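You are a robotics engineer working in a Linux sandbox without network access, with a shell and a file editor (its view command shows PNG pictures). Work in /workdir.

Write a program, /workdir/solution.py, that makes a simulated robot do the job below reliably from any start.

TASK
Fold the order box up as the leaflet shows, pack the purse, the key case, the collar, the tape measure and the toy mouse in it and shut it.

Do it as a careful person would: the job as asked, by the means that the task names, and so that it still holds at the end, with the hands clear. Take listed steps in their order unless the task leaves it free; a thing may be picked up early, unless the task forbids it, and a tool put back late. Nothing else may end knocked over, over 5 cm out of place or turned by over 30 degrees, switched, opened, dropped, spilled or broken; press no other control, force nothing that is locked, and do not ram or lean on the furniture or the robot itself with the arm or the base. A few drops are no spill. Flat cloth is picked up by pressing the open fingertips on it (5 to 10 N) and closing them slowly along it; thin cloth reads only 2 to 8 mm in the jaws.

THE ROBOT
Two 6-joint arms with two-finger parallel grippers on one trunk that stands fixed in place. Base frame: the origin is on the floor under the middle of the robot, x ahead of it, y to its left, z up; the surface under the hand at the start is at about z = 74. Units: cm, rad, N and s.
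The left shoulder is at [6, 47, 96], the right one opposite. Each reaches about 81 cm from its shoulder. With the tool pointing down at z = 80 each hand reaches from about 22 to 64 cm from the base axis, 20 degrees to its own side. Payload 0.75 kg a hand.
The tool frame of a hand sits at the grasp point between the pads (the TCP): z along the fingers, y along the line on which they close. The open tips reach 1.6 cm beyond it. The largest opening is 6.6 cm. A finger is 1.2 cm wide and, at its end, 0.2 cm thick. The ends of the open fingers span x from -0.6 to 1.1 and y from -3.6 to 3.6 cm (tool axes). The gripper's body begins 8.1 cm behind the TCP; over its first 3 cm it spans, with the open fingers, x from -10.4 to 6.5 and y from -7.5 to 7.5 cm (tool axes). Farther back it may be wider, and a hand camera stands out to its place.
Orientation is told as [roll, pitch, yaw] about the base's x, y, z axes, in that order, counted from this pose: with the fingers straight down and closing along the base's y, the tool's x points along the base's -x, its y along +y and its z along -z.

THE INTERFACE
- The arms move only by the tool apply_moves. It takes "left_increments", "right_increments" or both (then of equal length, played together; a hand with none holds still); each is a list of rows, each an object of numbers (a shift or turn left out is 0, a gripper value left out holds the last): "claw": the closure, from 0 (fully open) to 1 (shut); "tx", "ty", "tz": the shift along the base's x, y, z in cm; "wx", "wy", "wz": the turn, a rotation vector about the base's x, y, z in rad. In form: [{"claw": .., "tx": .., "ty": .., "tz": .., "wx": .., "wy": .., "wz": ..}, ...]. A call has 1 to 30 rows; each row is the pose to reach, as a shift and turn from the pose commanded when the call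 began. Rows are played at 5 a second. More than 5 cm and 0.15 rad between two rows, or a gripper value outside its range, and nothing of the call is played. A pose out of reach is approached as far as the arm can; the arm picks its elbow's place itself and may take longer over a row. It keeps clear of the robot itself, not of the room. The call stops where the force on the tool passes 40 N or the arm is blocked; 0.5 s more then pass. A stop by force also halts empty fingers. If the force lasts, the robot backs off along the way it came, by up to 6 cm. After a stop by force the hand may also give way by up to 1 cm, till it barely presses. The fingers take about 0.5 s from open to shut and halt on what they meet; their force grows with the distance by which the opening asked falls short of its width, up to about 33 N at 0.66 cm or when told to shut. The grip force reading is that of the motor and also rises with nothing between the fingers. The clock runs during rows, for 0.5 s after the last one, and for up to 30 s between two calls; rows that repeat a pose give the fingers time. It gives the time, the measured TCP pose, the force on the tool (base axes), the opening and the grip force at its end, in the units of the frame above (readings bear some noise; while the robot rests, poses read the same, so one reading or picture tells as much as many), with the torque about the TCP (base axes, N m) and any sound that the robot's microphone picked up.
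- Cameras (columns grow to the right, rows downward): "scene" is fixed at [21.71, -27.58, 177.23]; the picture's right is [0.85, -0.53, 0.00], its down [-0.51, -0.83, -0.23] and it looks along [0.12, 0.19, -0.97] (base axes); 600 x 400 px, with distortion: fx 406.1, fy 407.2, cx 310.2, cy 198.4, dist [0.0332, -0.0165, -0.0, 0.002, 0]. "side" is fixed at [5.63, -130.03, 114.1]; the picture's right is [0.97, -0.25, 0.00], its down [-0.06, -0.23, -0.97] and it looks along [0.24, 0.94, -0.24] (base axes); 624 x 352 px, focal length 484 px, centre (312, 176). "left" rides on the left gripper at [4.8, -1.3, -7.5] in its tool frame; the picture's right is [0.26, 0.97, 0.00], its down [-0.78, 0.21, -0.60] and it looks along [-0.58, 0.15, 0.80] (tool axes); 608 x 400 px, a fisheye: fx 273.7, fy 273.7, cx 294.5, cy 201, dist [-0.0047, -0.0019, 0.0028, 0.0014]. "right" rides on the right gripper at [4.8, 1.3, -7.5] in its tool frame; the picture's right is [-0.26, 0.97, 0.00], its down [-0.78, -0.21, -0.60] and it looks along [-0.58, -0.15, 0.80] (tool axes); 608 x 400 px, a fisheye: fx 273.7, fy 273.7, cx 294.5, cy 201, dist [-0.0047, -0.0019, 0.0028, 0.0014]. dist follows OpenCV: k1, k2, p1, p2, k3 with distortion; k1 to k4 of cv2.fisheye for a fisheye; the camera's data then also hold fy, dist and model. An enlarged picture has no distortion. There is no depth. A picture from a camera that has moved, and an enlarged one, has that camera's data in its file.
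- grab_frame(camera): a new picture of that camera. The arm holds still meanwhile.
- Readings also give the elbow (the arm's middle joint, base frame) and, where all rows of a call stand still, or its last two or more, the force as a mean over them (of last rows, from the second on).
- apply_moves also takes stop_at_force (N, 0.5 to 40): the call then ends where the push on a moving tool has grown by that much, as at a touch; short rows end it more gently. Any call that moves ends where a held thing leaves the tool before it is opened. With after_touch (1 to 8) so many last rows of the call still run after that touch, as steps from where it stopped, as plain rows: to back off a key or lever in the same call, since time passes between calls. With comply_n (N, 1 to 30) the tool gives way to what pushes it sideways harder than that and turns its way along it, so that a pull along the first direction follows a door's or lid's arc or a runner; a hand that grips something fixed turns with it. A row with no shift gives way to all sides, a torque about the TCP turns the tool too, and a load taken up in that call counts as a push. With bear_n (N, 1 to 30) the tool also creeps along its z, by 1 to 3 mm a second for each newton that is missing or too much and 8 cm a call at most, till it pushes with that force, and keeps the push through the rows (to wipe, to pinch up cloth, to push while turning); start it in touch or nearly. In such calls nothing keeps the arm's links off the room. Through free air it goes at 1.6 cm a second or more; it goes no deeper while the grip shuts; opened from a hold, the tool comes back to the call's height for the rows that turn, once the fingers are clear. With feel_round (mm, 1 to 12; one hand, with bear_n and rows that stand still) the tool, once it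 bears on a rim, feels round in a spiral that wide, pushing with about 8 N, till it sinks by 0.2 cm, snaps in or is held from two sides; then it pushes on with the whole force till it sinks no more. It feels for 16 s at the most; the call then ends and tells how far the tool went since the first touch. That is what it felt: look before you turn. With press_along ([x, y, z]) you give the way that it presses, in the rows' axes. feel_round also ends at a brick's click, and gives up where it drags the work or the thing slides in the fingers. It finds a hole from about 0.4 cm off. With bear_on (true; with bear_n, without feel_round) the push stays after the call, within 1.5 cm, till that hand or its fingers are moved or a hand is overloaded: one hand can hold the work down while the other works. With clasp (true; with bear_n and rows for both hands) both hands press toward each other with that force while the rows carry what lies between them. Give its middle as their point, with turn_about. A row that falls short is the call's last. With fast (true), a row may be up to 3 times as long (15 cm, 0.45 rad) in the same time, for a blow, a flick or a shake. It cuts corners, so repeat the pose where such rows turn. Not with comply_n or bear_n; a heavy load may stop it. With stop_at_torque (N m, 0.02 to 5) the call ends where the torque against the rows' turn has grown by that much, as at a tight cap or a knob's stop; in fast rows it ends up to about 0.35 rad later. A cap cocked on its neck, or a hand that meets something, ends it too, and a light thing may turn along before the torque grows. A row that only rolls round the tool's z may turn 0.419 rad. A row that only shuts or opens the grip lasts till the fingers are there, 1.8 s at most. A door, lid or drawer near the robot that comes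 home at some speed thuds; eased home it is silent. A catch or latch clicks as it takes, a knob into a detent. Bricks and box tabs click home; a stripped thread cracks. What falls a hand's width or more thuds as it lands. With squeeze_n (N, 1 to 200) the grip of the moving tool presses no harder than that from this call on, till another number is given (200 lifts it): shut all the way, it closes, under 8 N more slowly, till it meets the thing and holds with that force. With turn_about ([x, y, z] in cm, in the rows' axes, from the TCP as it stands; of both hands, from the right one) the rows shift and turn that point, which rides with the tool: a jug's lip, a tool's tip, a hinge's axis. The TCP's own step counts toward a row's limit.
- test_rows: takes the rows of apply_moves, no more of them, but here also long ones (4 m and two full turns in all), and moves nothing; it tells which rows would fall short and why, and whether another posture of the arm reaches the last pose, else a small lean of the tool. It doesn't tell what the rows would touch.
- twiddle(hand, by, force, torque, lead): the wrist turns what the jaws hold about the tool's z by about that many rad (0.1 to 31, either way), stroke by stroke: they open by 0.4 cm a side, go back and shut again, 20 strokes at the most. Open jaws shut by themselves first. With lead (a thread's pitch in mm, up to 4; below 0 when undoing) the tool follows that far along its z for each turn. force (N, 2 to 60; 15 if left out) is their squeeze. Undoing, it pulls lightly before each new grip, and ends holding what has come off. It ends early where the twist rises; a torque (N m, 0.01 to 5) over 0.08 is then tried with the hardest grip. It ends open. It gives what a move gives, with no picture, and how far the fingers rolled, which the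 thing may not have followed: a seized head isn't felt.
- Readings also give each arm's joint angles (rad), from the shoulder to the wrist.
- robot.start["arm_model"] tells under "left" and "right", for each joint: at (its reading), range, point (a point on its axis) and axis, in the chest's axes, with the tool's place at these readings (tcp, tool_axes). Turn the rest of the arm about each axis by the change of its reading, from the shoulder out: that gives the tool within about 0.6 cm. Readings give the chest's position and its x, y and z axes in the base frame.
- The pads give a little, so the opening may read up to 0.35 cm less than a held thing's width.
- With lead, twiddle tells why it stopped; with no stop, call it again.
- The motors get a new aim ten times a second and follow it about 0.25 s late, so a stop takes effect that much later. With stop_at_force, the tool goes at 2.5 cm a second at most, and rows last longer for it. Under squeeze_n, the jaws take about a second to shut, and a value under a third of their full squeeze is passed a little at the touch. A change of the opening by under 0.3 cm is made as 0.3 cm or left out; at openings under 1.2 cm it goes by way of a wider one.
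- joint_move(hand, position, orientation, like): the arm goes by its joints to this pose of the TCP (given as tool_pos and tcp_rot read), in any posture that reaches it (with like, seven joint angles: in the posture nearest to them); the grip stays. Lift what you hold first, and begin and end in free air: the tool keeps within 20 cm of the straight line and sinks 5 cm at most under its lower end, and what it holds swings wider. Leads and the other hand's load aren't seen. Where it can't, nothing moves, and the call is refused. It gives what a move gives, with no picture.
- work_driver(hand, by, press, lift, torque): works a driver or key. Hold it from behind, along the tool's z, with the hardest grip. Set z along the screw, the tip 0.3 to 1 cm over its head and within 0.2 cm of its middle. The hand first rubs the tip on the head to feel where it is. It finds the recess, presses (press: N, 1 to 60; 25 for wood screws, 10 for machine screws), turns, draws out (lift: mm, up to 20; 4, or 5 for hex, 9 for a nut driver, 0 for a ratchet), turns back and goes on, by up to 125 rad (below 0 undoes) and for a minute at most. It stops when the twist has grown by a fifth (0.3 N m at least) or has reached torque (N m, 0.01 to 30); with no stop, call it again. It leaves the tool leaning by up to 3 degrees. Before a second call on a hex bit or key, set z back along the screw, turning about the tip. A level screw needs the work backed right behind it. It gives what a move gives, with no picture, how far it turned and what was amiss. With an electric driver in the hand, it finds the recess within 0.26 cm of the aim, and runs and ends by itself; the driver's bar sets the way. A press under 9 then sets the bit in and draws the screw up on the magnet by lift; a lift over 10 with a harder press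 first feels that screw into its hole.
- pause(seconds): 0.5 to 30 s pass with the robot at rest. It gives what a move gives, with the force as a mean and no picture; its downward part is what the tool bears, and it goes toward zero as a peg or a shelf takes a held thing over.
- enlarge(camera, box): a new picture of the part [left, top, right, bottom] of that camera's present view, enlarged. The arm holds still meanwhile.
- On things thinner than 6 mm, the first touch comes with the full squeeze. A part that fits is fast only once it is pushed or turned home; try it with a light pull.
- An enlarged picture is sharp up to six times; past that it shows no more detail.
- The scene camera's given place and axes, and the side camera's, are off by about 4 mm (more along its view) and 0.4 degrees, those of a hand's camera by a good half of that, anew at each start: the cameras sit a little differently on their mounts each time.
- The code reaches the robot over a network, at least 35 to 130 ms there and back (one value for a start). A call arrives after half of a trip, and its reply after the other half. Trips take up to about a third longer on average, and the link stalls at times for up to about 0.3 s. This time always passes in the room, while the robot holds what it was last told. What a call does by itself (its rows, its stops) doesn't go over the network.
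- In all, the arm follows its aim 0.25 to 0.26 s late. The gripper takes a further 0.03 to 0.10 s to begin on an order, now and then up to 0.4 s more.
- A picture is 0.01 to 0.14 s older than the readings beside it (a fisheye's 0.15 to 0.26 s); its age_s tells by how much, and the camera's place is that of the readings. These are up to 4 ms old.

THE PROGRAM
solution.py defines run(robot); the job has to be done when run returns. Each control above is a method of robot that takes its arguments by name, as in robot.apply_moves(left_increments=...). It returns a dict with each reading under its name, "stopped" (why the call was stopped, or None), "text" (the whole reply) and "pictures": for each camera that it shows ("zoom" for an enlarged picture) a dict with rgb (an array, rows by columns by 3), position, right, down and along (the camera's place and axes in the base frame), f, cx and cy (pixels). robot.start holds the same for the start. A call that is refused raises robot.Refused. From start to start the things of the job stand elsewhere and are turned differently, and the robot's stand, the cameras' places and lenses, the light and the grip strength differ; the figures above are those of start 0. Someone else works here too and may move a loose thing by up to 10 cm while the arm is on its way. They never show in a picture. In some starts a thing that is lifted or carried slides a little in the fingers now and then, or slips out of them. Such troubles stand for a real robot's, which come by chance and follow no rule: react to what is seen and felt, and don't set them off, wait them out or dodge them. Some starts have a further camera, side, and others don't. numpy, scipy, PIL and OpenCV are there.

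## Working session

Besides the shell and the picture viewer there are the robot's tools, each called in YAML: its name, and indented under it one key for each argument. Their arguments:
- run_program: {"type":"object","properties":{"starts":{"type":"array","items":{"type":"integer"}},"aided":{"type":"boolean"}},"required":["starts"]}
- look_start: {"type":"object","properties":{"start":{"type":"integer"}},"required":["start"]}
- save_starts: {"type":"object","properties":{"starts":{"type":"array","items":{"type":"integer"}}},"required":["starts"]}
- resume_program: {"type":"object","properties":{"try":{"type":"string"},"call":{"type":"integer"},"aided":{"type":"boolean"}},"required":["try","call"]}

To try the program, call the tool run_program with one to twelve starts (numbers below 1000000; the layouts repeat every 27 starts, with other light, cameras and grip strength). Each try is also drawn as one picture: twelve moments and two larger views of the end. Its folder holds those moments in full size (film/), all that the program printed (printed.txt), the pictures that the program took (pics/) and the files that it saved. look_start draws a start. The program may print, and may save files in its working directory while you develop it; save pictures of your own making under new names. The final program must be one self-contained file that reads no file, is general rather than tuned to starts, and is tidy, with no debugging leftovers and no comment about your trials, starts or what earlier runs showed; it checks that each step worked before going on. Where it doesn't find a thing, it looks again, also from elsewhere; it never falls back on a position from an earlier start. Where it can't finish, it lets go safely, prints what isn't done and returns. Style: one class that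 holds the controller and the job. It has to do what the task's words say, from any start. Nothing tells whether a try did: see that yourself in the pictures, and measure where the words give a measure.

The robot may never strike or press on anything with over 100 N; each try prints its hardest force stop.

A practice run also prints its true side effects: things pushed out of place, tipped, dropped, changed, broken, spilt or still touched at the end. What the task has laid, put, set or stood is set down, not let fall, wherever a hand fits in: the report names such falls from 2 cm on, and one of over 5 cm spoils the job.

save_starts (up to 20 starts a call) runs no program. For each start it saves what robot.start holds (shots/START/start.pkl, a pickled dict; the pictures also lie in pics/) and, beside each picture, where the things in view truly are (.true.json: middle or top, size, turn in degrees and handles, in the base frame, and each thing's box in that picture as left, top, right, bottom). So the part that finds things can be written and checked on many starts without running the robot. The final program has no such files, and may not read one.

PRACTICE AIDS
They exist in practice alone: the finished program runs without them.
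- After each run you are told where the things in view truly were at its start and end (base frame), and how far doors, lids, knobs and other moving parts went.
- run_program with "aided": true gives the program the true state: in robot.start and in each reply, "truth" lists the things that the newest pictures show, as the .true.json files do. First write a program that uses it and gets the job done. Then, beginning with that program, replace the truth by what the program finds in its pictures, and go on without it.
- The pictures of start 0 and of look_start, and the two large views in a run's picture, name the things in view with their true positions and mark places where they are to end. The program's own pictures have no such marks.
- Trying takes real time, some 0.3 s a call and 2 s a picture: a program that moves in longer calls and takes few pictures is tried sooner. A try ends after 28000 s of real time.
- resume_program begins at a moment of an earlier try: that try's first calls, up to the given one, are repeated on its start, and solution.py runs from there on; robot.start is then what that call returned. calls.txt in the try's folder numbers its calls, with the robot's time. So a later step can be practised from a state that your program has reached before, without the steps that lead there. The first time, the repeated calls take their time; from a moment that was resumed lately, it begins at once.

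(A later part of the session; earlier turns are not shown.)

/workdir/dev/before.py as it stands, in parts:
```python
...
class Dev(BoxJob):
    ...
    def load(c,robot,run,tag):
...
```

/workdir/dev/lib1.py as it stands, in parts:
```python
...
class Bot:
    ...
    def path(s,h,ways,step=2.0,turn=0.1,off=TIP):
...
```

run_program:
  starts: [117,125,89,70,93,101,103,104]
  aided: true

```text
start 117: the program ran to its end; ended at 1116 s after 532 calls; force stops 0; side effects: order box is still touched; picture: runs/102_start117/film.png
truly, at the start (base frame, cm): order box middle [32.7, -17.1, 74.1], turned 160.0 degrees; purse middle [41.8, 8.5, 74.9], turned -178.0 degrees; order box inside top [32.7, -17.3, 74.2], turned 160.0 degrees; key case middle [43.4, 18.1, 74.9], turned 5.0 degrees; collar middle [25.2, 20.1, 74.8], turned -68.0 degrees; tape measure middle [57.0, 13.1, 74.8], turned -50.0 degrees; toy mouse middle [56.8, 0.8, 74.9], turned -140.0 degrees; order box front wall middle [36.5, -6.6, 74.1], turned to -0.0 degrees (shut 90.0, open 0.0); order box wall top middle [37.5, -3.9, 74.1], turned to -0.0 degrees (shut 90.0, open 0.0); order box inner wall middle [38.5, -1.2, 74.1], turned to -0.0 degrees (shut 90.0, open 0.0); order box right front ear middle [25.5, -2.7, 74.1], turned to -0.0 degrees (shut 90.0, open 0.0); order box right side middle [21.6, -13.1, 74.1], turned to -0.0 degrees (shut 90.0, open 0.0); order box left front ear middle [47.6, -10.7, 74.1], turned to -0.0 degrees (shut 90.0, open 0.0); order box left side middle [43.8, -21.2, 74.1], turned to -0.0 degrees (shut 90.0, open 0.0); order box back wall middle [28.9, -27.6, 74.1], turned to -0.0 degrees (shut 90.0, open 0.0); brass paw type middle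 [28.8, 30.0, 75.1], turned -90.0 degrees
truly, at the end (base frame, cm): order box middle [40.9, -9.4, 74.1], turned 177.0 degrees; purse middle [50.9, 20.5, 74.9], turned -169.0 degrees; order box inside top [40.9, -9.5, 74.2], turned 177.0 degrees; key case middle [43.4, 18.1, 74.9], turned 5.0 degrees; collar middle [25.2, 20.1, 74.8], turned -68.0 degrees; tape measure middle [57.0, 13.1, 74.8], turned -50.0 degrees; toy mouse middle [40.6, 25.1, 74.9], turned -152.0 degrees; order box back wall middle [40.4, -20.6, 74.1], turned to 0.3 degrees (shut 90.0, open 0.0); order box left back ear middle [47.2, -18.1, 77.2], turned to 86.4 degrees (shut 90.0, open 0.0); order box right back ear middle [33.9, -17.5, 77.2], turned to 86.9 degrees (shut 90.0, open 0.0); order box left side middle [50.4, -9.9, 76.8], turned to 81.5 degrees (shut 90.0, open 0.0); order box right side middle [31.4, -9.0, 76.8], turned to 81.5 degrees (shut 90.0, open 0.0); order box inner wall middle [41.2, -3.6, 80.2], turned to 65.1 degrees (shut 90.0, open 0.0); order box front wall middle [41.3, -0.9, 76.8], turned to 87.7 degrees (shut 90.0, open 0.0); order box wall top middle [41.3, -0.8, 79.7], turned to 21.6 degrees (shut 90.0, open 0.0); order box left front ear middle [47.9, -1.6, 77.2], turned to 91.6 degrees (shut 90.0, open 0.0)
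truly, parts that move: order box front wall turns from 90 (shut) to 0 (open) degrees: -0 at the start, -0.2 to 163.3 on the way, 87.7 at the end; order box wall top turns from 90 (shut) to 0 (open) degrees: -0 at the start, -0.2 to 61.4 on the way, 21.6 at the end; order box inner wall turns from 90 (shut) to 0 (open) degrees: -0 at the start, -0 to 129 on the way, 65.1 at the end; order box right front ear turns from 90 (shut) to 0 (open) degrees: -0 at the start, -28.9 to 172 on the way, 91.7 at the end; order box right side turns from 90 (shut) to 0 (open) degrees: -0 at the start, -0 to 150.4 on the way, 81.5 at the end; order box left front ear turns from 90 (shut) to 0 (open) degrees: -0 at the start, -30.8 to 172 on the way, 91.6 at the end; order box left side turns from 90 (shut) to 0 (open) degrees: -0 at the start, -0 to 150.9 on the way, 81.5 at the end; order box back wall turns from 90 (shut) to 0 (open) degrees: -0 at the start, -0.3 to 0.3 on the way, 0.3 at the end

start 125: the program ran to its end; ended at 788 s after 380 calls; force stops 0; side effects: order box is still touched; picture: runs/102_start125/film.png
truly, at the start (base frame, cm): order box middle [36.7, -12.0, 74.1], turned 179.0 degrees; purse middle [52.9, 22.5, 74.9], turned -103.0 degrees; order box inside top [36.7, -12.1, 74.2], turned 179.0 degrees; key case middle [40.6, 23.7, 74.9], turned -102.0 degrees; collar middle [29.9, 16.7, 74.8], turned -131.0 degrees; tape measure middle [48.5, 12.8, 74.8], turned -75.0 degrees; toy mouse middle [57.5, 11.9, 74.9], turned 166.0 degrees; brass e type middle [41.8, 30.0, 75.1], turned -90.0 degrees; brass paw type middle [33.8, 30.0, 75.1], turned -90.0 degrees; brass s type middle [49.8, 30.0, 75.1], turned -90.0 degrees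; brass h type middle [33.8, 35.5, 75.1], turned -90.0 degrees; order box front wall middle [37.0, -0.8, 74.1], turned to -0.0 degrees (shut 90.0, open 0.0); order box right side middle [24.9, -11.7, 74.1], turned to -0.0 degrees (shut 90.0, open 0.0); order box wall top middle [37.0, 2.1, 74.1], turned to -0.0 degrees (shut 90.0, open 0.0); order box right front ear middle [25.2, -0.6, 74.1], turned to -0.0 degrees (shut 90.0, open 0.0); order box back wall middle [36.4, -23.2, 74.1], turned to -0.0 degrees (shut 90.0, open 0.0)
truly, at the end (base frame, cm): order box middle [40.3, -8.7, 74.1], turned 179.0 degrees; purse middle [52.9, 22.5, 74.9], turned -103.0 degrees; order box inside top [40.3, -8.8, 74.2], turned 179.0 degrees; key case middle [40.6, 23.7, 74.9], turned -102.0 degrees; collar middle [45.7, 19.9, 74.8], turned -141.0 degrees; tape measure middle [33.9, 20.0, 74.8], turned -64.0 degrees; toy mouse middle [57.5, 11.9, 74.9], turned 166.0 degrees; order box back wall middle [40.1, -19.9, 74.1], turned to 0.1 degrees (shut 90.0, open 0.0); order box left back ear middle [46.3, -17.1, 76.8], turned to 87.6 degrees (shut 90.0, open 0.0); order box right back ear middle [33.9, -16.9, 76.8], turned to 88.2 degrees (shut 90.0, open 0.0); order box left side middle [49.4, -8.8, 76.8], turned to 90.0 degrees (shut 90.0, open 0.0); order box right side middle [31.2, -8.5, 76.8], turned to 89.9 degrees (shut 90.0, open 0.0); order box inner wall middle [40.4, -0.7, 76.9], turned to 91.2 degrees (shut 90.0, open 0.0); order box front wall middle [40.4, -0.2, 76.8], turned to 89.5 degrees (shut 90.0, open 0.0); order box wall top middle [40.4, -0.4, 79.5], turned to 88.1 degrees (shut 90.0, open 0.0); order box left front ear middle [46.6, -0.6, 76.8], turned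 to 89.6 degrees (shut 90.0, open 0.0)
truly, parts that move: order box front wall turns from 90 (shut) to 0 (open) degrees: -0 at the start, -0.2 to 90.6 on the way, 89.5 at the end; order box right side turns from 90 (shut) to 0 (open) degrees: -0 at the start, -0 to 149.6 on the way, 89.9 at the end; order box wall top turns from 90 (shut) to 0 (open) degrees: -0 at the start, -0.2 to 100.4 on the way, 88.1 at the end; order box right front ear turns from 90 (shut) to 0 (open) degrees: -0 at the start, -27.7 to 155.4 on the way, 89.6 at the end; order box back wall turns from 90 (shut) to 0 (open) degrees: -0 at the start, -0.2 to 0.4 on the way, 0.1 at the end; order box lid flap turns from 90 (shut) to 0 (open) degrees: 0 at the start, 0 to 36.1 on the way, 14 at the end; order box right lid wing turns from 90 (shut) to 0 (open) degrees: 0 at the start, 0 to 34.5 on the way, 13.2 at the end; order box lid turns from 90 (shut) to 0 (open) degrees: 0 at the start, -0.2 to 0.2 on the way, -0.1 at the end

start 89: the program ran to its end; ended at 948 s after 455 calls; force stops 0; side effects: order box is still touched; picture: runs/102_start89/film.png
truly, at the start (base frame, cm): order box middle [35.6, -26.8, 74.1], turned -149.0 degrees; purse middle [24.8, 12.1, 74.9], turned 122.0 degrees; order box inside top [35.6, -26.9, 74.2], turned -149.0 degrees; key case middle [36.4, 0.9, 74.9], turned 31.0 degrees; collar middle [25.7, 2.5, 74.8], turned -122.0 degrees; tape measure middle [50.7, 11.5, 74.8], turned 25.0 degrees; toy mouse middle [38.0, 12.0, 74.9], turned 65.0 degrees; order box left side middle [45.7, -20.8, 74.1], turned to -0.0 degrees (shut 90.0, open 0.0); order box left front ear middle [40.0, -11.2, 74.1], turned to -0.0 degrees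 (shut 90.0, open 0.0); order box front wall middle [29.9, -17.2, 74.1], turned to -0.0 degrees (shut 90.0, open 0.0); order box left back ear middle [51.4, -30.3, 74.1], turned to 0.0 degrees (shut 90.0, open 0.0); order box back wall middle [41.3, -36.4, 74.1], turned to -0.0 degrees (shut 90.0, open 0.0); order box wall top middle [28.4, -14.7, 74.1], turned to -0.0 degrees (shut 90.0, open 0.0); order box inner wall middle [26.9, -12.2, 74.1], turned to -0.0 degrees (shut 90.0, open 0.0); order box right side middle [25.4, -32.9, 74.1], turned to -0.0 degrees (shut 90.0, open 0.0); brass e type middle [36.8, 20.0, 75.1], turned -90.0 degrees
truly, at the end (base frame, cm): order box middle [39.6, -8.6, 74.1], turned 179.0 degrees; purse middle [42.0, 25.5, 74.9], turned 131.0 degrees; order box inside top [39.6, -8.7, 74.2], turned 179.0 degrees; key case middle [34.8, 38.2, 74.9], turned 30.0 degrees; collar middle [33.8, 24.1, 74.8], turned -131.0 degrees; tape measure middle [50.6, 25.3, 74.8], turned 15.0 degrees; toy mouse middle [34.7, 30.2, 74.9], turned 72.0 degrees; order box back wall middle [39.5, -19.8, 74.1], turned to 0.1 degrees (shut 90.0, open 0.0); order box right back ear middle [33.3, -16.8, 76.8], turned to 89.3 degrees (shut 90.0, open 0.0); order box left back ear middle [45.7, -17.0, 76.8], turned to 87.8 degrees (shut 90.0, open 0.0); order box right side middle [30.5, -8.5, 76.8], turned to 89.9 degrees (shut 90.0, open 0.0); order box left side middle [48.7, -8.7, 76.8], turned to 90.0 degrees (shut 90.0, open 0.0); order box inner wall middle [39.7, -0.7, 76.9], turned to 90.7 degrees (shut 90.0, open 0.0); order box front wall middle [39.7, -0.1, 76.8], turned to 89.5 degrees (shut 90.0, open 0.0); order box wall top middle [39.7, -0.4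, 79.5], turned to 88.6 degrees (shut 90.0, open 0.0); order box right front ear middle [33.5, -0.3, 76.8], turned to 89.6 degrees (shut 90.0, open 0.0)
truly, parts that move: order box left side turns from 90 (shut) to 0 (open) degrees: -0 at the start, -0 to 150.9 on the way, 90 at the end; order box left front ear turns from 90 (shut) to 0 (open) degrees: -0 at the start, -30.9 to 153.2 on the way, 89.6 at the end; order box front wall turns from 90 (shut) to 0 (open) degrees: -0 at the start, -0.2 to 90.6 on the way, 89.5 at the end; order box left back ear turns from 90 (shut) to 0 (open) degrees: 0 at the start, -30.8 to 154.4 on the way, 87.8 at the end; order box back wall turns from 90 (shut) to 0 (open) degrees: -0 at the start, -0.2 to 0.6 on the way, 0.1 at the end; order box wall top turns from 90 (shut) to 0 (open) degrees: -0 at the start, -0.2 to 100.9 on the way, 88.6 at the end; order box inner wall turns from 90 (shut) to 0 (open) degrees: -0 at the start, -0.3 to 97.4 on the way, 90.7 at the end; order box right side turns from 90 (shut) to 0 (open) degrees: -0 at the start, -0 to 149.2 on the way, 89.9 at the end

start 70: the program ran to its end; ended at 813 s after 382 calls; force stops 0; side effects: order box is still touched; picture: runs/102_start70/film.png
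truly, at the start (base frame, cm): order box middle [35.0, 6.0, 74.1], turned 176.0 degrees; purse middle [32.0, 28.5, 75.1], turned -114.0 degrees; order box inside top [34.9, 5.9, 74.2], turned 176.0 degrees; key case middle [53.2, 26.3, 74.9], turned -47.0 degrees; collar middle [23.5, 28.0, 74.8], turned -140.0 degrees; tape measure middle [46.1, 23.9, 75.0], turned 107.0 degrees; toy mouse middle [65.9, 20.5, 74.9], turned -165.0 degrees; order box right side middle [23.2, 6.8, 74.1], turned to -0.0 degrees (shut 90.0, open 0.0); order box right back ear middle [22.4, -4.2, 74.1], turned to 0.0 degrees (shut 90.0, open 0.0); order box back wall middle [34.1, -5.2, 74.1], turned to -0.0 degrees (shut 90.0, open 0.0); brass e type middle [36.8, 35.0, 75.1], turned -90.0 degrees; brass h type middle [28.8, 40.5, 75.1], turned -90.0 degrees; brass paw type middle [28.8, 35.0, 75.1], turned -90.0 degrees; thumb nut middle [28.8, 49.0, 74.8], turned -90.0 degrees; brass s type middle [44.8, 35.0, 75.1], turned -90.0 degrees; order box right front ear middle [24.0, 18.0, 74.1], turned to -0.0 degrees (shut 90.0, open 0.0)
truly, at the end (base frame, cm): order box middle [40.6, -8.2, 74.1], turned 179.0 degrees; purse middle [32.0, 28.3, 74.9], turned -116.0 degrees; order box inside top [40.6, -8.3, 74.2], turned 179.0 degrees; key case middle [53.2, 26.3, 74.9], turned -47.0 degrees; collar middle [23.5, 28.0, 74.8], turned -140.0 degrees; tape measure middle [48.3, 22.4, 74.8], turned 119.0 degrees; toy mouse middle [65.9, 20.5, 74.9], turned -165.0 degrees; order box back wall middle [40.4, -19.4, 74.1], turned to 0.1 degrees (shut 90.0, open 0.0); order box right back ear middle [34.2, -16.4, 76.8], turned to 88.1 degrees (shut 90.0, open 0.0); order box left back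 ear middle [46.7, -16.6, 76.8], turned to 88.3 degrees (shut 90.0, open 0.0); order box right side middle [31.5, -8.1, 76.8], turned to 89.9 degrees (shut 90.0, open 0.0); order box left side middle [49.7, -8.3, 76.8], turned to 89.9 degrees (shut 90.0, open 0.0); order box inner wall middle [40.7, -0.2, 76.9], turned to 91.6 degrees (shut 90.0, open 0.0); order box front wall middle [40.7, 0.3, 76.8], turned to 89.5 degrees (shut 90.0, open 0.0); order box wall top middle [40.7, 0.0, 79.5], turned to 87.7 degrees (shut 90.0, open 0.0); order box right front ear middle [34.5, 0.1, 76.8], turned to 89.6 degrees (shut 90.0, open 0.0)
truly, parts that move: order box right side turns from 90 (shut) to 0 (open) degrees: -0 at the start, -0 to 149.2 on the way, 89.9 at the end; order box right back ear turns from 90 (shut) to 0 (open) degrees: 0 at the start, -27.7 to 155.5 on the way, 88.1 at the end; order box back wall turns from 90 (shut) to 0 (open) degrees: -0 at the start, -0.3 to 0.2 on the way, 0.1 at the end; order box right front ear turns from 90 (shut) to 0 (open) degrees: -0 at the start, -27.7 to 153.8 on the way, 89.6 at the end; order box wall top turns from 90 (shut) to 0 (open) degrees: -0 at the start, -0.2 to 99.3 on the way, 87.7 at the end; order box front wall turns from 90 (shut) to 0 (open) degrees: -0 at the start, -0.2 to 90.5 on the way, 89.5 at the end; order box inner wall turns from 90 (shut) to 0 (open) degrees: -0 at the start, -0.4 to 98.1 on the way, 91.6 at the end; order box left front ear turns from 90 (shut) to 0 (open) degrees: -0 at the start, -34.7 to 154.8 on the way, 89.6 at the end

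start 93: the program ran to its end; ended at 967 s after 484 calls; force stops 0; side effects: order box is still touched; picture: runs/102_start93/film.png
truly, at the start (base frame, cm): order box middle [48.0, -11.8, 74.1], turned -179.0 degrees; purse middle [40.2, 24.9, 74.9], turned -82.0 degrees; order box inside top [48.0, -11.9, 74.2], turned -179.0 degrees; key case middle [35.1, 13.6, 74.9], turned -164.0 degrees; collar middle [28.0, 18.8, 74.8], turned -5.0 degrees; tape measure middle [55.5, 25.9, 74.8], turned -87.0 degrees; toy mouse middle [48.6, 19.0, 74.9], turned 83.0 degrees; brass e type middle [41.8, 30.0, 75.1], turned -90.0 degrees; brass paw type middle [33.8, 30.0, 75.1], turned -90.0 degrees; brass s type middle [49.8, 30.0, 75.1], turned -90.0 degrees; brass h type middle [33.8, 35.5, 75.1], turned -90.0 degrees; order box right front ear middle [36.0, -0.9, 74.1], turned to -0.0 degrees (shut 90.0, open 0.0); order box right side middle [36.2, -12.0, 74.1], turned to 0.0 degrees (shut 90.0, open 0.0); thumb nut middle [33.8, 44.0, 74.8], turned -90.0 degrees; order box front wall middle [47.7, -0.6, 74.1], turned to -0.0 degrees (shut 90.0, open 0.0); order box wall top middle [47.7, 2.4, 74.1], turned to -0.0 degrees (shut 90.0, open 0.0)
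truly, at the end (base frame, cm): order box middle [40.0, -8.5, 74.1], turned 179.0 degrees; purse middle [40.2, 24.9, 74.9], turned -82.0 degrees; order box inside top [40.0, -8.7, 74.2], turned 179.0 degrees; key case middle [54.5, 16.7, 74.9], turned -170.0 degrees; collar middle [28.0, 18.8, 74.8], turned -5.0 degrees; tape measure middle [55.5, 25.9, 74.8], turned -87.0 degrees; toy mouse middle [48.6, 19.0, 74.9], turned 83.0 degrees; order box back wall middle [39.9, -19.7, 74.1], turned to 0.1 degrees (shut 90.0, open 0.0); order box right back ear middle [33.7, -16.7, 76.8], turned to 88.2 degrees (shut 90.0, open 0.0); order box left back ear middle [46.1, -17.0, 76.8], turned to 87.7 degrees (shut 90.0, open 0.0); order box right side middle [30.9, -8.4, 76.8], turned to 90.0 degrees (shut 90.0, open 0.0); order box left side middle [49.1, -8.7, 76.8], turned to 90.0 degrees (shut 90.0, open 0.0); order box inner wall middle [40.2, -0.6, 76.9], turned to 91.1 degrees (shut 90.0, open 0.0); order box front wall middle [40.2, -0.1, 76.8], turned to 89.5 degrees (shut 90.0, open 0.0); order box wall top middle [40.2, -0.3, 79.5], turned to 88.1 degrees (shut 90.0, open 0.0); order box right front ear middle [34.0, -0.2, 76.8], turned to 89.6 degrees (shut 90.0, open 0.0)
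truly, parts that move: order box right front ear turns from 90 (shut) to 0 (open) degrees: -0 at the start, -27.7 to 154.5 on the way, 89.6 at the end; order box right side turns from 90 (shut) to 0 (open) degrees: 0 at the start, 0 to 149.8 on the way, 90 at the end; order box front wall turns from 90 (shut) to 0 (open) degrees: -0 at the start, -0.2 to 90.5 on the way, 89.5 at the end; order box wall top turns from 90 (shut) to 0 (open) degrees: -0 at the start, -0.1 to 100.1 on the way, 88.1 at the end; order box right lid wing turns from 90 (shut) to 0 (open) degrees: 0 at the start, -0.1 to 36.6 on the way, 14.4 at the end; order box inner wall turns from 90 (shut) to 0 (open) degrees: -0 at the start, -0.1 to 105.8 on the way, 91.1 at the end; order box left front ear turns from 90 (shut) to 0 (open) degrees: -0 at the start, -31.7 to 152.8 on the way, 89.9 at the end; order box left side turns from 90 (shut) to 0 (open) degrees: 0 at the start, 0 to 151 on the way, 90 at the end

start 101: the program ran to its end; ended at 837 s after 405 calls; force stops 0; side effects: order box is still touched; picture: runs/102_start101/film.png
truly, at the start (base frame, cm): order box middle [45.4, 0.0, 74.1], turned -173.0 degrees; purse middle [52.1, 26.6, 74.9], turned 91.0 degrees; order box inside top [45.5, -0.1, 74.2], turned -173.0 degrees; key case middle [36.6, 23.7, 74.9], turned 36.0 degrees; collar middle [25.6, 13.0, 74.8], turned 126.0 degrees; tape measure middle [23.9, -6.4, 74.8], turned 127.0 degrees; toy mouse middle [65.0, 21.2, 74.9], turned 100.0 degrees; brass e type middle [36.8, 30.0, 75.1], turned -90.0 degrees; brass s type middle [44.8, 30.0, 75.1], turned -90.0 degrees; brass paw type middle [28.8, 30.0, 75.1], turned -90.0 degrees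; order box right side middle [33.7, -1.5, 74.1], turned to 0.0 degrees (shut 90.0, open 0.0); brass h type middle [28.8, 35.5, 75.1], turned -90.0 degrees; order box right back ear middle [35.2, -12.5, 74.1], turned to 0.0 degrees (shut 90.0, open 0.0); order box inner wall middle [43.2, 16.9, 74.1], turned to -0.0 degrees (shut 90.0, open 0.0); order box wall top middle [43.6, 14.0, 74.1], turned to -0.0 degrees (shut 90.0, open 0.0); thumb nut middle [28.8, 44.0, 74.8], turned -90.0 degrees
truly, at the end (base frame, cm): order box middle [41.0, -8.1, 74.1], turned 180.0 degrees; purse middle [52.1, 26.6, 74.9], turned 91.0 degrees; order box inside top [41.0, -8.3, 74.2], turned 180.0 degrees; key case middle [36.6, 23.7, 74.9], turned 36.0 degrees; collar middle [54.3, 19.7, 74.8], turned 136.0 degrees; tape measure middle [43.3, 23.5, 74.8], turned 117.0 degrees; toy mouse middle [65.0, 21.2, 74.9], turned 100.0 degrees; order box back wall middle [41.0, -19.3, 74.1], turned to 0.1 degrees (shut 90.0, open 0.0); order box right back ear middle [34.8, -16.5, 76.8], turned to 86.4 degrees (shut 90.0, open 0.0); order box left back ear middle [47.2, -16.5, 76.8], turned to 86.9 degrees (shut 90.0, open 0.0); order box right side middle [31.9, -8.1, 76.8], turned to 90.0 degrees (shut 90.0, open 0.0); order box left side middle [50.1, -8.1, 76.8], turned to 90.0 degrees (shut 90.0, open 0.0); order box inner wall middle [41.0, -0.2, 76.9], turned to 91.3 degrees (shut 90.0, open 0.0); order box front wall middle [41.0, 0.4, 76.8], turned to 89.5 degrees (shut 90.0, open 0.0); order box wall top middle [41.0, 0.1, 79.5], turned to 87.9 degrees (shut 90.0, open 0.0); order box right front ear middle [34.8, 0.1, 76.8], turned to 89.6 degrees (shut 90.0, open 0.0)
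truly, parts that move: order box right side turns from 90 (shut) to 0 (open) degrees: 0 at the start, 0 to 150.8 on the way, 90 at the end; order box right back ear turns from 90 (shut) to 0 (open) degrees: 0 at the start, -30.9 to 153.4 on the way, 86.4 at the end; order box inner wall turns from 90 (shut) to 0 (open) degrees: -0 at the start, -0.1 to 100.9 on the way, 91.3 at the end; order box wall top turns from 90 (shut) to 0 (open) degrees: -0 at the start, -0.3 to 100.9 on the way, 87.9 at the end; order box right front ear turns from 90 (shut) to 0 (open) degrees: -0 at the start, -30.9 to 156.7 on the way, 89.6 at the end; order box front wall turns from 90 (shut) to 0 (open) degrees: -0 at the start, -0.2 to 90.5 on the way, 89.5 at the end; order box left front ear turns from 90 (shut) to 0 (open) degrees: -0 at the start, -29.2 to 152.8 on the way, 89.6 at the end; order box left side turns from 90 (shut) to 0 (open) degrees: 0 at the start, 0 to 150.5 on the way, 90 at the end

start 103: the program ran to its end; ended at 817 s after 400 calls; force stops 0; side effects: order box is still touched; picture: runs/102_start103/film.png
truly, at the start (base frame, cm): order box middle [38.1, -2.8, 74.1], turned -177.0 degrees; purse middle [35.9, 19.2, 75.1], turned 79.0 degrees; order box inside top [38.1, -2.9, 74.2], turned -177.0 degrees; key case middle [56.8, 24.5, 74.9], turned 167.0 degrees; collar middle [28.4, 17.0, 75.0], turned 121.0 degrees; tape measure middle [61.3, 9.0, 74.8], turned -179.0 degrees; toy mouse middle [42.7, 18.5, 75.0], turned -14.0 degrees; type holder middle [47.8, 44.5, 76.0], turned -90.0 degrees; thumb nut middle [33.8, 39.0, 74.8], turned -90.0 degrees; order box right side middle [26.3, -3.4, 74.1], turned to 0.0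 degrees (shut 90.0, open 0.0); end stop middle [33.8, 48.2, 74.7], turned -90.0 degrees; order box front wall middle [37.5, 8.4, 74.1], turned to -0.0 degrees (shut 90.0, open 0.0); order box back wall middle [38.7, -13.9, 74.1], turned to -0.0 degrees (shut 90.0, open 0.0); brass h type middle [33.8, 30.5, 75.1], turned -90.0 degrees; order box wall top middle [37.3, 11.3, 74.1], turned to -0.0 degrees (shut 90.0, open 0.0); order box right front ear middle [25.7, 7.7, 74.1], turned to -0.0 degrees (shut 90.0, open 0.0)
truly, at the end (base frame, cm): order box middle [41.0, -7.8, 74.1], turned 179.0 degrees; purse middle [35.7, 19.1, 74.9], turned 75.0 degrees; order box inside top [41.0, -7.9, 74.2], turned 179.0 degrees; key case middle [56.8, 24.5, 74.9], turned 167.0 degrees; collar middle [55.1, 16.4, 74.8], turned 118.0 degrees; tape measure middle [61.3, 9.0, 74.8], turned -179.0 degrees; toy mouse middle [46.6, 20.3, 74.9], turned -11.0 degrees; order box back wall middle [40.7, -19.0, 74.1], turned to 0.1 degrees (shut 90.0, open 0.0); order box right back ear middle [34.6, -16.0, 76.8], turned to 86.8 degrees (shut 90.0, open 0.0); order box left back ear middle [47.0, -16.3, 76.8], turned to 86.7 degrees (shut 90.0, open 0.0); order box right side middle [31.9, -7.6, 76.8], turned to 90.0 degrees (shut 90.0, open 0.0); order box left side middle [50.1, -8.0, 76.8], turned to 90.0 degrees (shut 90.0, open 0.0); order box inner wall middle [41.2, 0.2, 76.9], turned to 91.6 degrees (shut 90.0, open 0.0); order box front wall middle [41.2, 0.7, 76.8], turned to 89.5 degrees (shut 90.0, open 0.0); order box wall top middle [41.2, 0.4, 79.5], turned to 87.6 degrees (shut 90.0, open 0.0); order box right front ear middle [35.0, 0.6, 76.8], turned to 89.6 degrees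 (shut 90.0, open 0.0)
truly, parts that move: order box right side turns from 90 (shut) to 0 (open) degrees: 0 at the start, 0 to 150.2 on the way, 90 at the end; order box front wall turns from 90 (shut) to 0 (open) degrees: -0 at the start, -0.1 to 90.5 on the way, 89.5 at the end; order box back wall turns from 90 (shut) to 0 (open) degrees: -0 at the start, -0.2 to 1.4 on the way, 0.1 at the end; order box wall top turns from 90 (shut) to 0 (open) degrees: -0 at the start, -0.3 to 100.8 on the way, 87.6 at the end; order box right front ear turns from 90 (shut) to 0 (open) degrees: -0 at the start, -27.9 to 156.6 on the way, 89.6 at the end; order box lid flap turns from 90 (shut) to 0 (open) degrees: 0 at the start, 0 to 32.5 on the way, 11.9 at the end; order box inner wall turns from 90 (shut) to 0 (open) degrees: -0 at the start, -0.2 to 105.8 on the way, 91.6 at the end; order box left front ear turns from 90 (shut) to 0 (open) degrees: -0 at the start, -28.4 to 152.2 on the way, 89.8 at the end

start 104: the program ran to its end; ended at 778 s after 364 calls; force stops 0; side effects: order box is still touched; picture: runs/102_start104/film.png
truly, at the start (base frame, cm): order box middle [45.0, -1.7, 74.1], turned -180.0 degrees; purse middle [48.9, 27.1, 74.9], turned 50.0 degrees; order box inside top [45.0, -1.9, 74.2], turned -180.0 degrees; key case middle [32.9, 24.2, 74.9], turned -98.0 degrees; collar middle [24.9, 24.8, 74.8], turned 130.0 degrees; tape measure middle [40.2, 25.7, 74.8], turned 151.0 degrees; toy mouse middle [58.0, 17.0, 74.9], turned 175.0 degrees; brass e type middle [36.8, 35.0, 75.1], turned -90.0 degrees; brass paw type middle [28.8, 35.0, 75.1], turned -90.0 degrees; brass s type middle [44.8, 35.0, 75.1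], turned -90.0 degrees; brass h type middle [28.8, 40.5, 75.1], turned -90.0 degrees; order box right side middle [33.2, -1.7, 74.1], turned to 0.0 degrees (shut 90.0, open 0.0); thumb nut middle [28.8, 49.0, 74.8], turned -90.0 degrees; order box right back ear middle [33.2, -12.8, 74.1], turned to 0.0 degrees (shut 90.0, open 0.0); order box right front ear middle [33.2, 9.4, 74.1], turned to -0.0 degrees (shut 90.0, open 0.0); type holder middle [42.8, 54.5, 76.0], turned -90.0 degrees
truly, at the end (base frame, cm): order box middle [41.0, -9.0, 74.1], turned 180.0 degrees; purse middle [48.9, 27.1, 74.9], turned 50.0 degrees; order box inside top [41.0, -9.1, 74.2], turned 180.0 degrees; key case middle [32.9, 24.2, 74.9], turned -98.0 degrees; collar middle [24.9, 24.8, 74.8], turned 130.0 degrees; tape measure middle [40.2, 25.7, 74.8], turned 151.0 degrees; toy mouse middle [58.0, 17.0, 74.9], turned 175.0 degrees; order box back wall middle [41.0, -20.1, 74.1], turned to 0.1 degrees (shut 90.0, open 0.0); order box right back ear middle [34.8, -17.3, 76.8], turned to 87.1 degrees (shut 90.0, open 0.0); order box left back ear middle [47.2, -17.3, 76.8], turned to 87.8 degrees (shut 90.0, open 0.0); order box right side middle [31.9, -8.9, 76.8], turned to 89.9 degrees (shut 90.0, open 0.0); order box left side middle [50.1, -9.0, 76.8], turned to 89.9 degrees (shut 90.0, open 0.0); order box inner wall middle [41.0, -1.0, 76.9], turned to 91.7 degrees (shut 90.0, open 0.0); order box front wall middle [41.1, -0.5, 76.8], turned to 89.5 degrees (shut 90.0, open 0.0); order box wall top middle [41.1, -0.7, 79.5], turned to 87.6 degrees (shut 90.0, open 0.0); order box right front ear middle [34.9, -0.7, 76.8], turned to 89.6 degrees (shut 90.0, open 0.0)
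truly, parts that move: order box right side turns from 90 (shut) to 0 (open) degrees: 0 at the start, 0 to 150.2 on the way, 89.9 at the end; order box right back ear turns from 90 (shut) to 0 (open) degrees: 0 at the start, -27.7 to 152.7 on the way, 87.1 at the end; order box right front ear turns from 90 (shut) to 0 (open) degrees: -0 at the start, -27.8 to 154.2 on the way, 89.6 at the end; order box wall top turns from 90 (shut) to 0 (open) degrees: -0 at the start, -0.3 to 100.1 on the way, 87.6 at the end; order box front wall turns from 90 (shut) to 0 (open) degrees: -0 at the start, -0.2 to 90.6 on the way, 89.5 at the end; order box inner wall turns from 90 (shut) to 0 (open) degrees: -0 at the start, -0 to 105.6 on the way, 91.7 at the end; order box left front ear turns from 90 (shut) to 0 (open) degrees: -0 at the start, -34.1 to 152.3 on the way, 89.9 at the end; order box left side turns from 90 (shut) to 0 (open) degrees: 0 at the start, 0 to 151.6 on the way, 89.9 at the end
```

```bash
cd /workdir; sed -n '/== start_creases/,$p' runs/102_start117/log.txt | cut -c1-170 | grep -v -E "^SAVED j" | head -90
```

```text
== start_creases
  level [0.3  0.18]  level [0.3  0.18]look 120 t232 [ 35.41 -15.62   5.79] err [-0.52 -0.13] -0.2 q330/330
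  level [0.3  0.18]  level [0.3  0.18]look 128 t249 [ 36.84 -15.41   7.  ] err [-0.59 -0.12] -0.0 q334/334
  crack 10 [-0.05  1.2  24.87  6.11  6.05  6.43  6.46  6.05  6.02  5.95  5.28] g 7.5 F 13.0 [ 0.1  0.1  0.1  0.1 -0.3]
look 150 t295 [ 37.01 -16.69   7.76] err [-0.52 -0.2 ] -0.2 q325/325 IW10?/12
  level [0.3  0.19]  level [0.3  0.16]look 158 t316 [ 45.24 -13.56  -0.36] err [-0.59 -0.17] -0.4 q347/347
  crack 10 [-0.1   1.8  22.09  6.21  5.57  6.02  5.98  5.38  5.09  4.96  4.8 ] g 0.0 F 29.0 [ 0.5  0.4 -0.5]
look 179 t351 [ 45.65 -13.55  -0.26] err [-0.58 -0.17] -0.3 q346/346 NW0?/4
JUDGE 1 near wall est [1] true [0.2]
  crack 8 [-0.06  1.8  24.02  6.34  5.79  6.24  6.18  5.66  5.38  5.38  5.28] g 5.5 F 32.0 [0.4 0.4 0. ]
look 199 t394 [ 45.77 -13.47  -0.21] err [-0.55 -0.18] -0.2 q348/348 NW14?/15
  crack 10 [-0.11  1.5  22.    5.6   5.28  5.79  5.79  5.06  4.77  4.74  4.58] g 9.5 F 30.0 [ 0.3  0.3 -0.1 -0.7]
look 220 t439 [ 46.34 -13.43  -0.07] err [-0.59 -0.14] -0.1 q346/346 NWg13/12
  level [0.3 0.2]  level [0.3 0.2]look 228 t457 [ 40.95 -12.99   1.  ] err [-0.58 -0.2 ] -0.0 q340/340
  crack 10 [ 0.02  1.2  22.    6.21  6.11  6.59  6.59  6.11  6.08  6.02  5.31] g 4.3 F 16.0 [ 0.1  0.1  0.1  0.1 -0.4]
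look 250 t504 [ 39.75 -13.2    0.55] err [-0.58 -0.21] 0.5 q337/337 FW12?/12
  crack 10 [-0.03  0.6  30.    5.66  5.63  6.14  6.11  5.63  5.6   5.54  4.22] g 0.1 F 7.0 [ 0.1  0.2  0.2  0.1  0.1  0.  -0.7]
look 275 t552 [ 38.74 -13.11  -1.39] err [-0.59 -0.23] -0.4 q332/332 FWg13?/14
JUDGE 2 far wing est [16] true [12.9]
  level [0.3  0.17]  level [0.3  0.17]look 283 t570 [40.87 -8.33  0.42] err [-0.56 -0.14] 0.4 q347/347
  crack 10 [-0.13  1.8  22.87  5.7   5.18  5.7   5.66  5.31  5.15  5.09  4.9 ] g 7.7 F 25.0 [0.6 0.5 0.2]
look 303 t612 [41.03 -8.51  0.7 ] err [-0.6  -0.13] -0.3 q348/348 F14/14
SAVED start_creases call 303 t 612.5
== raise_sides
  room []
look 309 t612 [41.05 -8.51  0.71] err [-0.58 -0.12] -0.3 q347/347
  tip angle 149 r 4.1 push 4.0
look 321 t660 [41.11 -8.4   1.  ] err [-0.61 -0.21] 0.0 q251/259 NW90/88 NFE-13/-0 NBE-13/0
JUDGE 3 near wall est [91] true [89.8]
  tip angle 144 r 4.1 push 6.0
look 330 t700 [40.94 -8.4   0.4 ] err [-0.59 -0.22] 0.4 q213/219 FW90/91 FFE-14/-0 FBE-14?/-0
JUDGE 4 far wall est [90] true [89.9]
SAVED raise_sides call 330 t 700.5
== turn_ears
look 339 t728 [40.89 -8.38  0.24] err [-0.54 -0.19] 0.2 q231/236 FW88/89 FBE87/88
JUDGE 5 far back ear est [88] true [87.0]
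look 348 t757 [40.97 -8.34  0.44] err [-0.56 -0.15] 0.4 q244/248 NBE88/88
JUDGE 6 near back ear est [88] true [87.5]
look 362 t799 [40.93 -8.32  0.36] err [-0.6  -0.24] 0.4 q219/234 NW86/91 NFE89/88
JUDGE 7 near front ear est [88] true [88.8]
look 371 t828 [40.8  -8.32  0.88] err [-0.63 -0.23] -0.1 q223/244 FFE88/89
JUDGE 8 far front ear est [84] true [87.6]
SAVED turn_ears call 371 t 827.6
== lock_front
  room []
look 379 t836 [40.56 -8.44  0.96] err [-0.57 -0.16] -0.0 q267/292
  up [40.9, -8.1, 74.1] 1 0 WT8 FW90 IW22 
  free [40.9, -8.1, 74.1] 1 0 FW48 IW13 
  up [40.9, -8.1, 74.1] 1 0 WT2 FW90 IW13 
   l tip [-0.02  8.58  7.04] err [-0.02  0.08 -0.06] F [-8.3  9.8  4.4] w 4.0 0.0
  a [40.9, -8.1, 74.1] 1 0 WT25 FW92 IW26 
   l tip [0.02 7.45 6.65] err [ 0.02  0.15 -0.05] F [-8.8 13.2  7.1] w 4.0 0.1
  b [40.9, -8.1, 74.1] 1 0 WT22 FW103 IW23 
   l tip [0.01 6.48 6.26] err [ 0.01 -0.22  0.36] F [-6.7  8.7  8.9] w 3.26 2.0
  c [40.9, -8.1, 74.1] 1 0 WT9 FW115 IW13 
   l tip [-0.05  6.52  5.38] err [-0.05 -0.08  0.28] F [-7.3 11.5 10.5] w 2.5 0.0
  d [41.0, -8.1, 74.1] 1 0 WT9 FW139 IW13 
   l tip [-0.02  5.1   3.52] err [-0.02  0.7  -0.68] F [-12.1  21.7   3.6] w 4.22 0.0
  low [41.0, -8.1, 74.1] 1 0 WT9 FW163 IW13 
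   l tip [-0.07  5.62  1.23] err [-0.07 -0.58  0.73] F [-1.5  2.9 14.4] w 2.34 1.9
  pinched [41.0, -8.1, 74.1] 1 0 WT9 FW156 IW13 
 l tip [0.15 8.38 0.78] err [ 0.15  0.18 -0.12] F [ 12.1 -18.4  -5.1] w 0.0 25.8
  wiped [41.0, -8.1, 74.1] 1 0 WT9 FW150 IW13 
 l tip [0.1  8.59 0.27] err [-0.06  0.23 -0.16] F [-0.8 -1.  22. ] w 0.0 25.8
NOTE 409 ["left hand out of reach, approached as far as the arm can: row 1 (row 1: the arm can't take that pose from this posture; short by 0.0 cm and 0.07 rad)"]
  seated [41.3, -8.5, 74.1] 0 0 WT9 FW92 IW13 
look 419 t904 [40.91 -8.82 -0.03] err [-0.62 -0.13] -0.0 q219/225 IW13/92 WT9/88 FW92/90 FW63/91 FFE101?/86 NW63/90 NFE101/86
JUDGE 9 front wall est [90, 88, 92] true [92.5, 9.0, 12.6]
  clicks 0
  room []
look 427 t912 [40.74 -8.8  -0.05] err [-0.59 -0.12] -0.1 q257/306
  pinched [41.1, -8.4, 74.1] 0 0 WT27 FW115 IW12 
 l tip [-0.07  6.4   5.07] err [-0.07 -1.8   3.47] F [  3.9 -15.1  11. ] w 0.0 26.0
  wiped [41.0, -8.4, 74.1] 0 0 WT23 FW121 IW11 
 l tip [0.09 6.15 4.54] err [ 0.18 -0.31 -0.06] F [-3.7  7.2 14.2] w 0.0 26.4
  seated [41.0, -8.4, 74.1] 0 0 WT26 FW96 IW12 
look 447 t956 [40.61 -8.8   0.06] err [-0.62 -0.21] 0.1 q219/233 WT24/88 FW68/91 FFE110?/87 NW68/91
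JUDGE 10 front wall est [90, 88, 92] true [92.1, 24.4, 11.7]
  clicks 0
  room []
look 455 t963 [40.64 -8.95 -0.22] err [-0.39 -0.16] -0.2 q282/302
  pinched [40.9, -8.7, 74.1] 0 0 WT59 FW100 IW16 
 l tip [0.14 6.23 5.86] err [ 0.14 -1.97  4.26] F [  3.5 -16.6  15.8] w 0.0 25.1
  wiped [40.9, -8.7, 74.1] 0 0 WT61 FW101 IW14 
 l tip [0.3 6.3 5.8] err [0.18 0.04 0.4 ] F [-8.8 18.1 18.8] w 0.0 25.2
  seated [40.9, -8.7, 74.1] 0 0 WT54 FW95 IW10 
look 475 t1008 [40.63 -9.08 -0.46] err [-0.5 -0.2] -0.5 q237/257 WT34/88 FW78/81 FFE101/89 NW78/91
JUDGE 11 front wall est [90, 88, 92] true [92.4, 34.5, 10.7]
  clicks 0
  room []
```

```bash
cd /workdir; for s in 125 89 70 93 101 103 104; do echo "#### $s"; grep -E "^  room" runs/102_start$s/log.txt | tr '\n' ' '; echo; sed -n '/== lock_front/,$p' runs/102_start$s/log.txt | grep -E "^  (up|free|a|b|c|d|low|pinched|wiped|seated) |JUDGE|clicks" | sed -E 's/\[[0-9., -]+\] -?[0-9]+ [0-9]+//' | tr '\n' '|'; echo; done
```

```text
#### 125
  room ['key case', 'purse', 'collar', 'tape measure', 'toy mouse']   room []   room []   room [] 
  up  WT7 FW90 IW22 |  free  FW47 IW14 |  up  WT2 FW87 IW14 |  a  WT15 FW91 IW28 |  b  WT54 FW91 IW29 |  c  WT93 FW88 IW28 |  d  WT92 FW90 IW24 |  low  WT100 FW90 IW61 |  pinched  WT85 FW90 IW96 |  wiped  WT88 FW90 IW92 |  seated  WT88 FW90 IW91 |JUDGE 8 front wall est [90, 88, 92] true [89.5, 88.1, 91.2]|  clicks 2|
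#### 89
  room ['purse', 'toy mouse', 'tape measure', 'collar', 'key case']   room []   room []   room [] 
  up  WT7 FW90 IW22 |  free  FW47 IW15 |  up  WT2 FW88 IW15 |  a  WT22 FW91 IW29 |  b  WT62 FW90 IW30 |  c  WT93 FW88 IW28 |  d  WT90 FW90 IW25 |  low  WT101 FW90 IW60 |  pinched  WT85 FW90 IW96 |  wiped  WT87 FW90 IW93 |  seated  WT88 FW90 IW91 |JUDGE 9 front wall est [90, 88, 92] true [89.5, 88.6, 90.7]|  clicks 2|
#### 70
  room ['purse', 'collar', 'key case', 'tape measure', 'toy mouse']   room []   room []   room [] 
  up  WT7 FW89 IW23 |  free  FW47 IW14 |  up  WT2 FW87 IW15 |  a  WT14 FW90 IW28 |  b  WT49 FW90 IW31 |  c  WT85 FW87 IW29 |  d  WT88 FW90 IW25 |  low  WT99 FW90 IW64 |  pinched  WT86 FW90 IW94 |  wiped  WT88 FW90 IW92 |  seated  WT88 FW90 IW92 |JUDGE 9 front wall est [90, 88, 92] true [89.5, 87.7, 91.6]|  clicks 2|
#### 93
  room ['tape measure', 'purse', 'toy mouse', 'collar', 'key case']   room []   room []   room [] 
  up  WT10 FW90 IW17 |  free  FW48 IW8 |  up  WT2 FW89 IW8 |  a  WT24 FW90 IW19 |  b  WT62 FW90 IW20 |  c  WT94 FW88 IW20 |  d  WT98 FW90 IW16 |  low  WT100 FW90 IW62 |  pinched  WT75 FW90 IW106 |  wiped  WT84 FW90 IW96 |  seated  WT88 FW90 IW91 |JUDGE 13 front wall est [90, 88, 92] true [89.5, 88.1, 91.1]|  clicks 2|
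#### 101
  room ['purse', 'key case', 'toy mouse', 'collar', 'tape measure']   room []   room []   room [] 
  up  WT8 IW22 FW90 |  free  IW14 FW47 |  up  WT2 IW14 FW88 |  a  WT17 IW28 FW90 |  b  WT53 IW29 FW90 |  c  WT92 IW28 FW88 |  d  WT91 IW24 FW90 |  low  WT101 IW60 FW90 |  pinched  WT82 IW98 FW90 |  wiped  WT88 IW92 FW90 |  seated  WT88 IW91 FW90 |JUDGE 8 front wall est [90, 88, 92] true [89.5, 87.9, 91.3]|  clicks 2|
#### 103
  room ['key case', 'purse', 'toy mouse', 'collar', 'tape measure']   room []   room []   room [] 
  up  WT9 FW90 IW19 |  free  FW48 IW10 |  up  WT2 FW89 IW11 |  a  WT21 FW90 IW24 |  b  WT60 FW90 IW24 |  c  WT94 FW88 IW23 |  d  WT94 FW90 IW19 |  low  WT101 FW90 IW61 |  pinched  WT75 FW90 IW106 |  wiped  WT85 FW90 IW95 |  seated  WT88 FW90 IW92 |JUDGE 9 front wall est [90, 88, 92] true [89.5, 87.6, 91.6]|  clicks 2|
#### 104
  room ['purse', 'tape measure', 'collar', 'key case', 'toy mouse']   room []   room [] 
  up  WT7 FW89 IW22 |  free  FW47 IW14 |  up  WT2 FW88 IW14 |  a  WT16 FW91 IW29 |  b  WT51 FW91 IW30 |  c  WT89 FW88 IW28 |  d  WT90 FW90 IW24 |  low  WT100 FW90 IW62 |  pinched  WT75 FW90 IW106 |  wiped  WT86 FW90 IW94 |  seated  WT88 FW90 IW92 |JUDGE 8 front wall est [90, 88, 92] true [89.5, 87.6, 91.7]|  clicks 2|
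```

```bash
cd /workdir; python3 - <<'E'
import pickle,glob,sys
sys.path.insert(0,'dev'); 
from lib import *
for f in sorted(glob.glob('runs/09[0-4]*/st_turn_ears.pkl')+glob.glob('runs/102*/st_turn_ears.pkl')):
    st,n,T=pickle.load(open(f,'rb')); st0,n0,T0=pickle.load(open(f.replace('turn_ears','raise_sides'),'rb'))
    g=lambda T,k:T.get('order box '+k,{}).get('now',0)
    print(f[5:17],'sides',g(T0,'right side'),g(T0,'left side'),'->',g(T,'right side'),g(T,'left side'),'ears',g(T,'right front ear'),g(T,'left front ear'),'IW',g(T,'inner wall'))
E
```

```text
090_start1/s sides 88.0 91.4 -> 87.1 88.3 ears 88.0 87.1 IW 11.8
090_start10/ sides 90.4 90.4 -> 89.9 87.9 ears 88.6 87.9 IW 11.1
090_start12/ sides 90.1 89.1 -> 87.4 87.6 ears 88.5 86.6 IW 11.4
090_start14/ sides 89.8 90.8 -> 86.1 86.7 ears 88.5 87.0 IW 12.5
090_start17/ sides 89.0 91.0 -> 88.5 89.4 ears 87.8 87.3 IW 12.4
090_start18/ sides 90.7 89.0 -> 89.1 88.2 ears 88.4 87.7 IW 11.5
090_start22/ sides 90.3 90.2 -> 89.6 89.0 ears 90.1 87.6 IW 11.6
090_start23/ sides 89.5 91.9 -> 87.6 88.9 ears 88.8 87.9 IW 12.5
090_start5/s sides 90.4 90.2 -> 89.3 89.3 ears 89.3 85.9 IW 10.7
090_start6/s sides 89.2 90.0 -> 87.4 88.4 ears 87.9 86.5 IW 11.6
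090_start7/s sides 88.4 90.0 -> 87.8 88.0 ears 87.9 86.9 IW 12.1
090_start9/s sides 89.7 89.6 -> 87.2 87.4 ears 88.3 88.3 IW 11.8
091_start29/ sides 91.0 89.3 -> 89.8 88.5 ears 88.1 87.9 IW 12.1
091_start31/ sides 90.1 88.0 -> 88.5 87.6 ears 89.1 87.5 IW 12.0
091_start34/ sides 89.9 89.2 -> 88.8 87.6 ears 88.7 88.2 IW 11.8
091_start35/ sides 89.8 89.7 -> 88.8 88.8 ears 88.1 87.2 IW 11.9
091_start36/ sides 90.0 89.8 -> 87.8 87.1 ears 88.1 88.1 IW 12.4
091_start40/ sides 90.5 89.7 -> 89.0 88.3 ears 88.9 86.9 IW 11.6
091_start43/ sides 90.4 89.5 -> 89.2 87.9 ears 88.4 87.7 IW 11.3
091_start46/ sides 88.5 90.1 -> 87.4 88.5 ears 88.4 87.4 IW 12.2
091_start47/ sides 89.4 91.9 -> 86.2 88.1 ears 87.3 87.3 IW 12.4
091_start53/ sides 91.2 88.3 -> 89.6 85.8 ears 88.7 88.3 IW 11.9
094_start89/ sides 88.2 90.3 -> 87.0 89.4 ears 88.3 87.4 IW 12.1
094_start90/ sides 90.1 89.5 -> 86.6 87.2 ears 88.8 88.7 IW -0.0
102_start101 sides 90.0 89.7 -> 88.3 88.1 ears 89.2 87.1 IW 11.1
102_start103 sides 89.6 89.6 -> 88.0 88.4 ears 88.1 86.9 IW 7.8
102_start104 sides 89.6 90.3 -> 87.8 88.0 ears 88.0 86.8 IW 11.6
102_start117 sides 89.8 89.9 -> 85.5 87.9 ears 88.7 87.6 IW 10.6
102_start125 sides 89.2 90.0 -> 89.1 87.4 ears 89.5 88.3 IW 11.5
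102_start70/ sides 89.0 90.4 -> 88.0 89.0 ears 88.6 86.9 IW 11.8
102_start89/ sides 89.0 89.9 -> 88.3 88.7 ears 89.1 86.9 IW 12.3
102_start93/ sides 89.4 90.0 -> 88.1 88.8 ears 88.1 87.2 IW 5.6
```

```bash
cd /workdir; ls runs/102_start117/pics/*.png | xargs -n1 basename | tr '\n' ' ' | sed 's/.png//g' | tr ' ' '\n' | sed -n '75,100p' | tr '\n' ' '; grep -n pause runs/100_start117/calls.txt | tail -5;  sed -n 360,376p runs/100_start117/calls.txt | tr '\n' ';'
```

```text
425_zoom 426_zoom 427_zoom 428_zoom 429_zoom 430_zoom 437_zoom 441_zoom 444_zoom 446_zoom 448_zoom 450_zoom 452_zoom 454_zoom 457_zoom 460_zoom 467_zoom 469_left 472_zoom 475_zoom 476_zoom 477_zoom 478_zoom 479_zoom 480_zoom 487_zoom 334:334 731.9 s pause
343:343 759.7 s pause
357:357 802.1 s pause
366:366 830.3 s pause
374:374 853.5 s pause
360 811.0 s apply_moves;361 811.1 s enlarge;362 816.1 s apply_moves;363 818.0 s apply_moves;364 823.4 s apply_moves;365 826.7 s apply_moves;366 830.3 s pause;367 834.8 s apply_moves;368 834.9 s grab_frame;369 839.2 s apply_moves;370 839.3 s enlarge;371 843.8 s apply_moves;372 845.0 s apply_moves;373 850.9 s apply_moves;374 853.5 s pause;375 855.8 s apply_moves;376 858.1 s apply_moves;
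```

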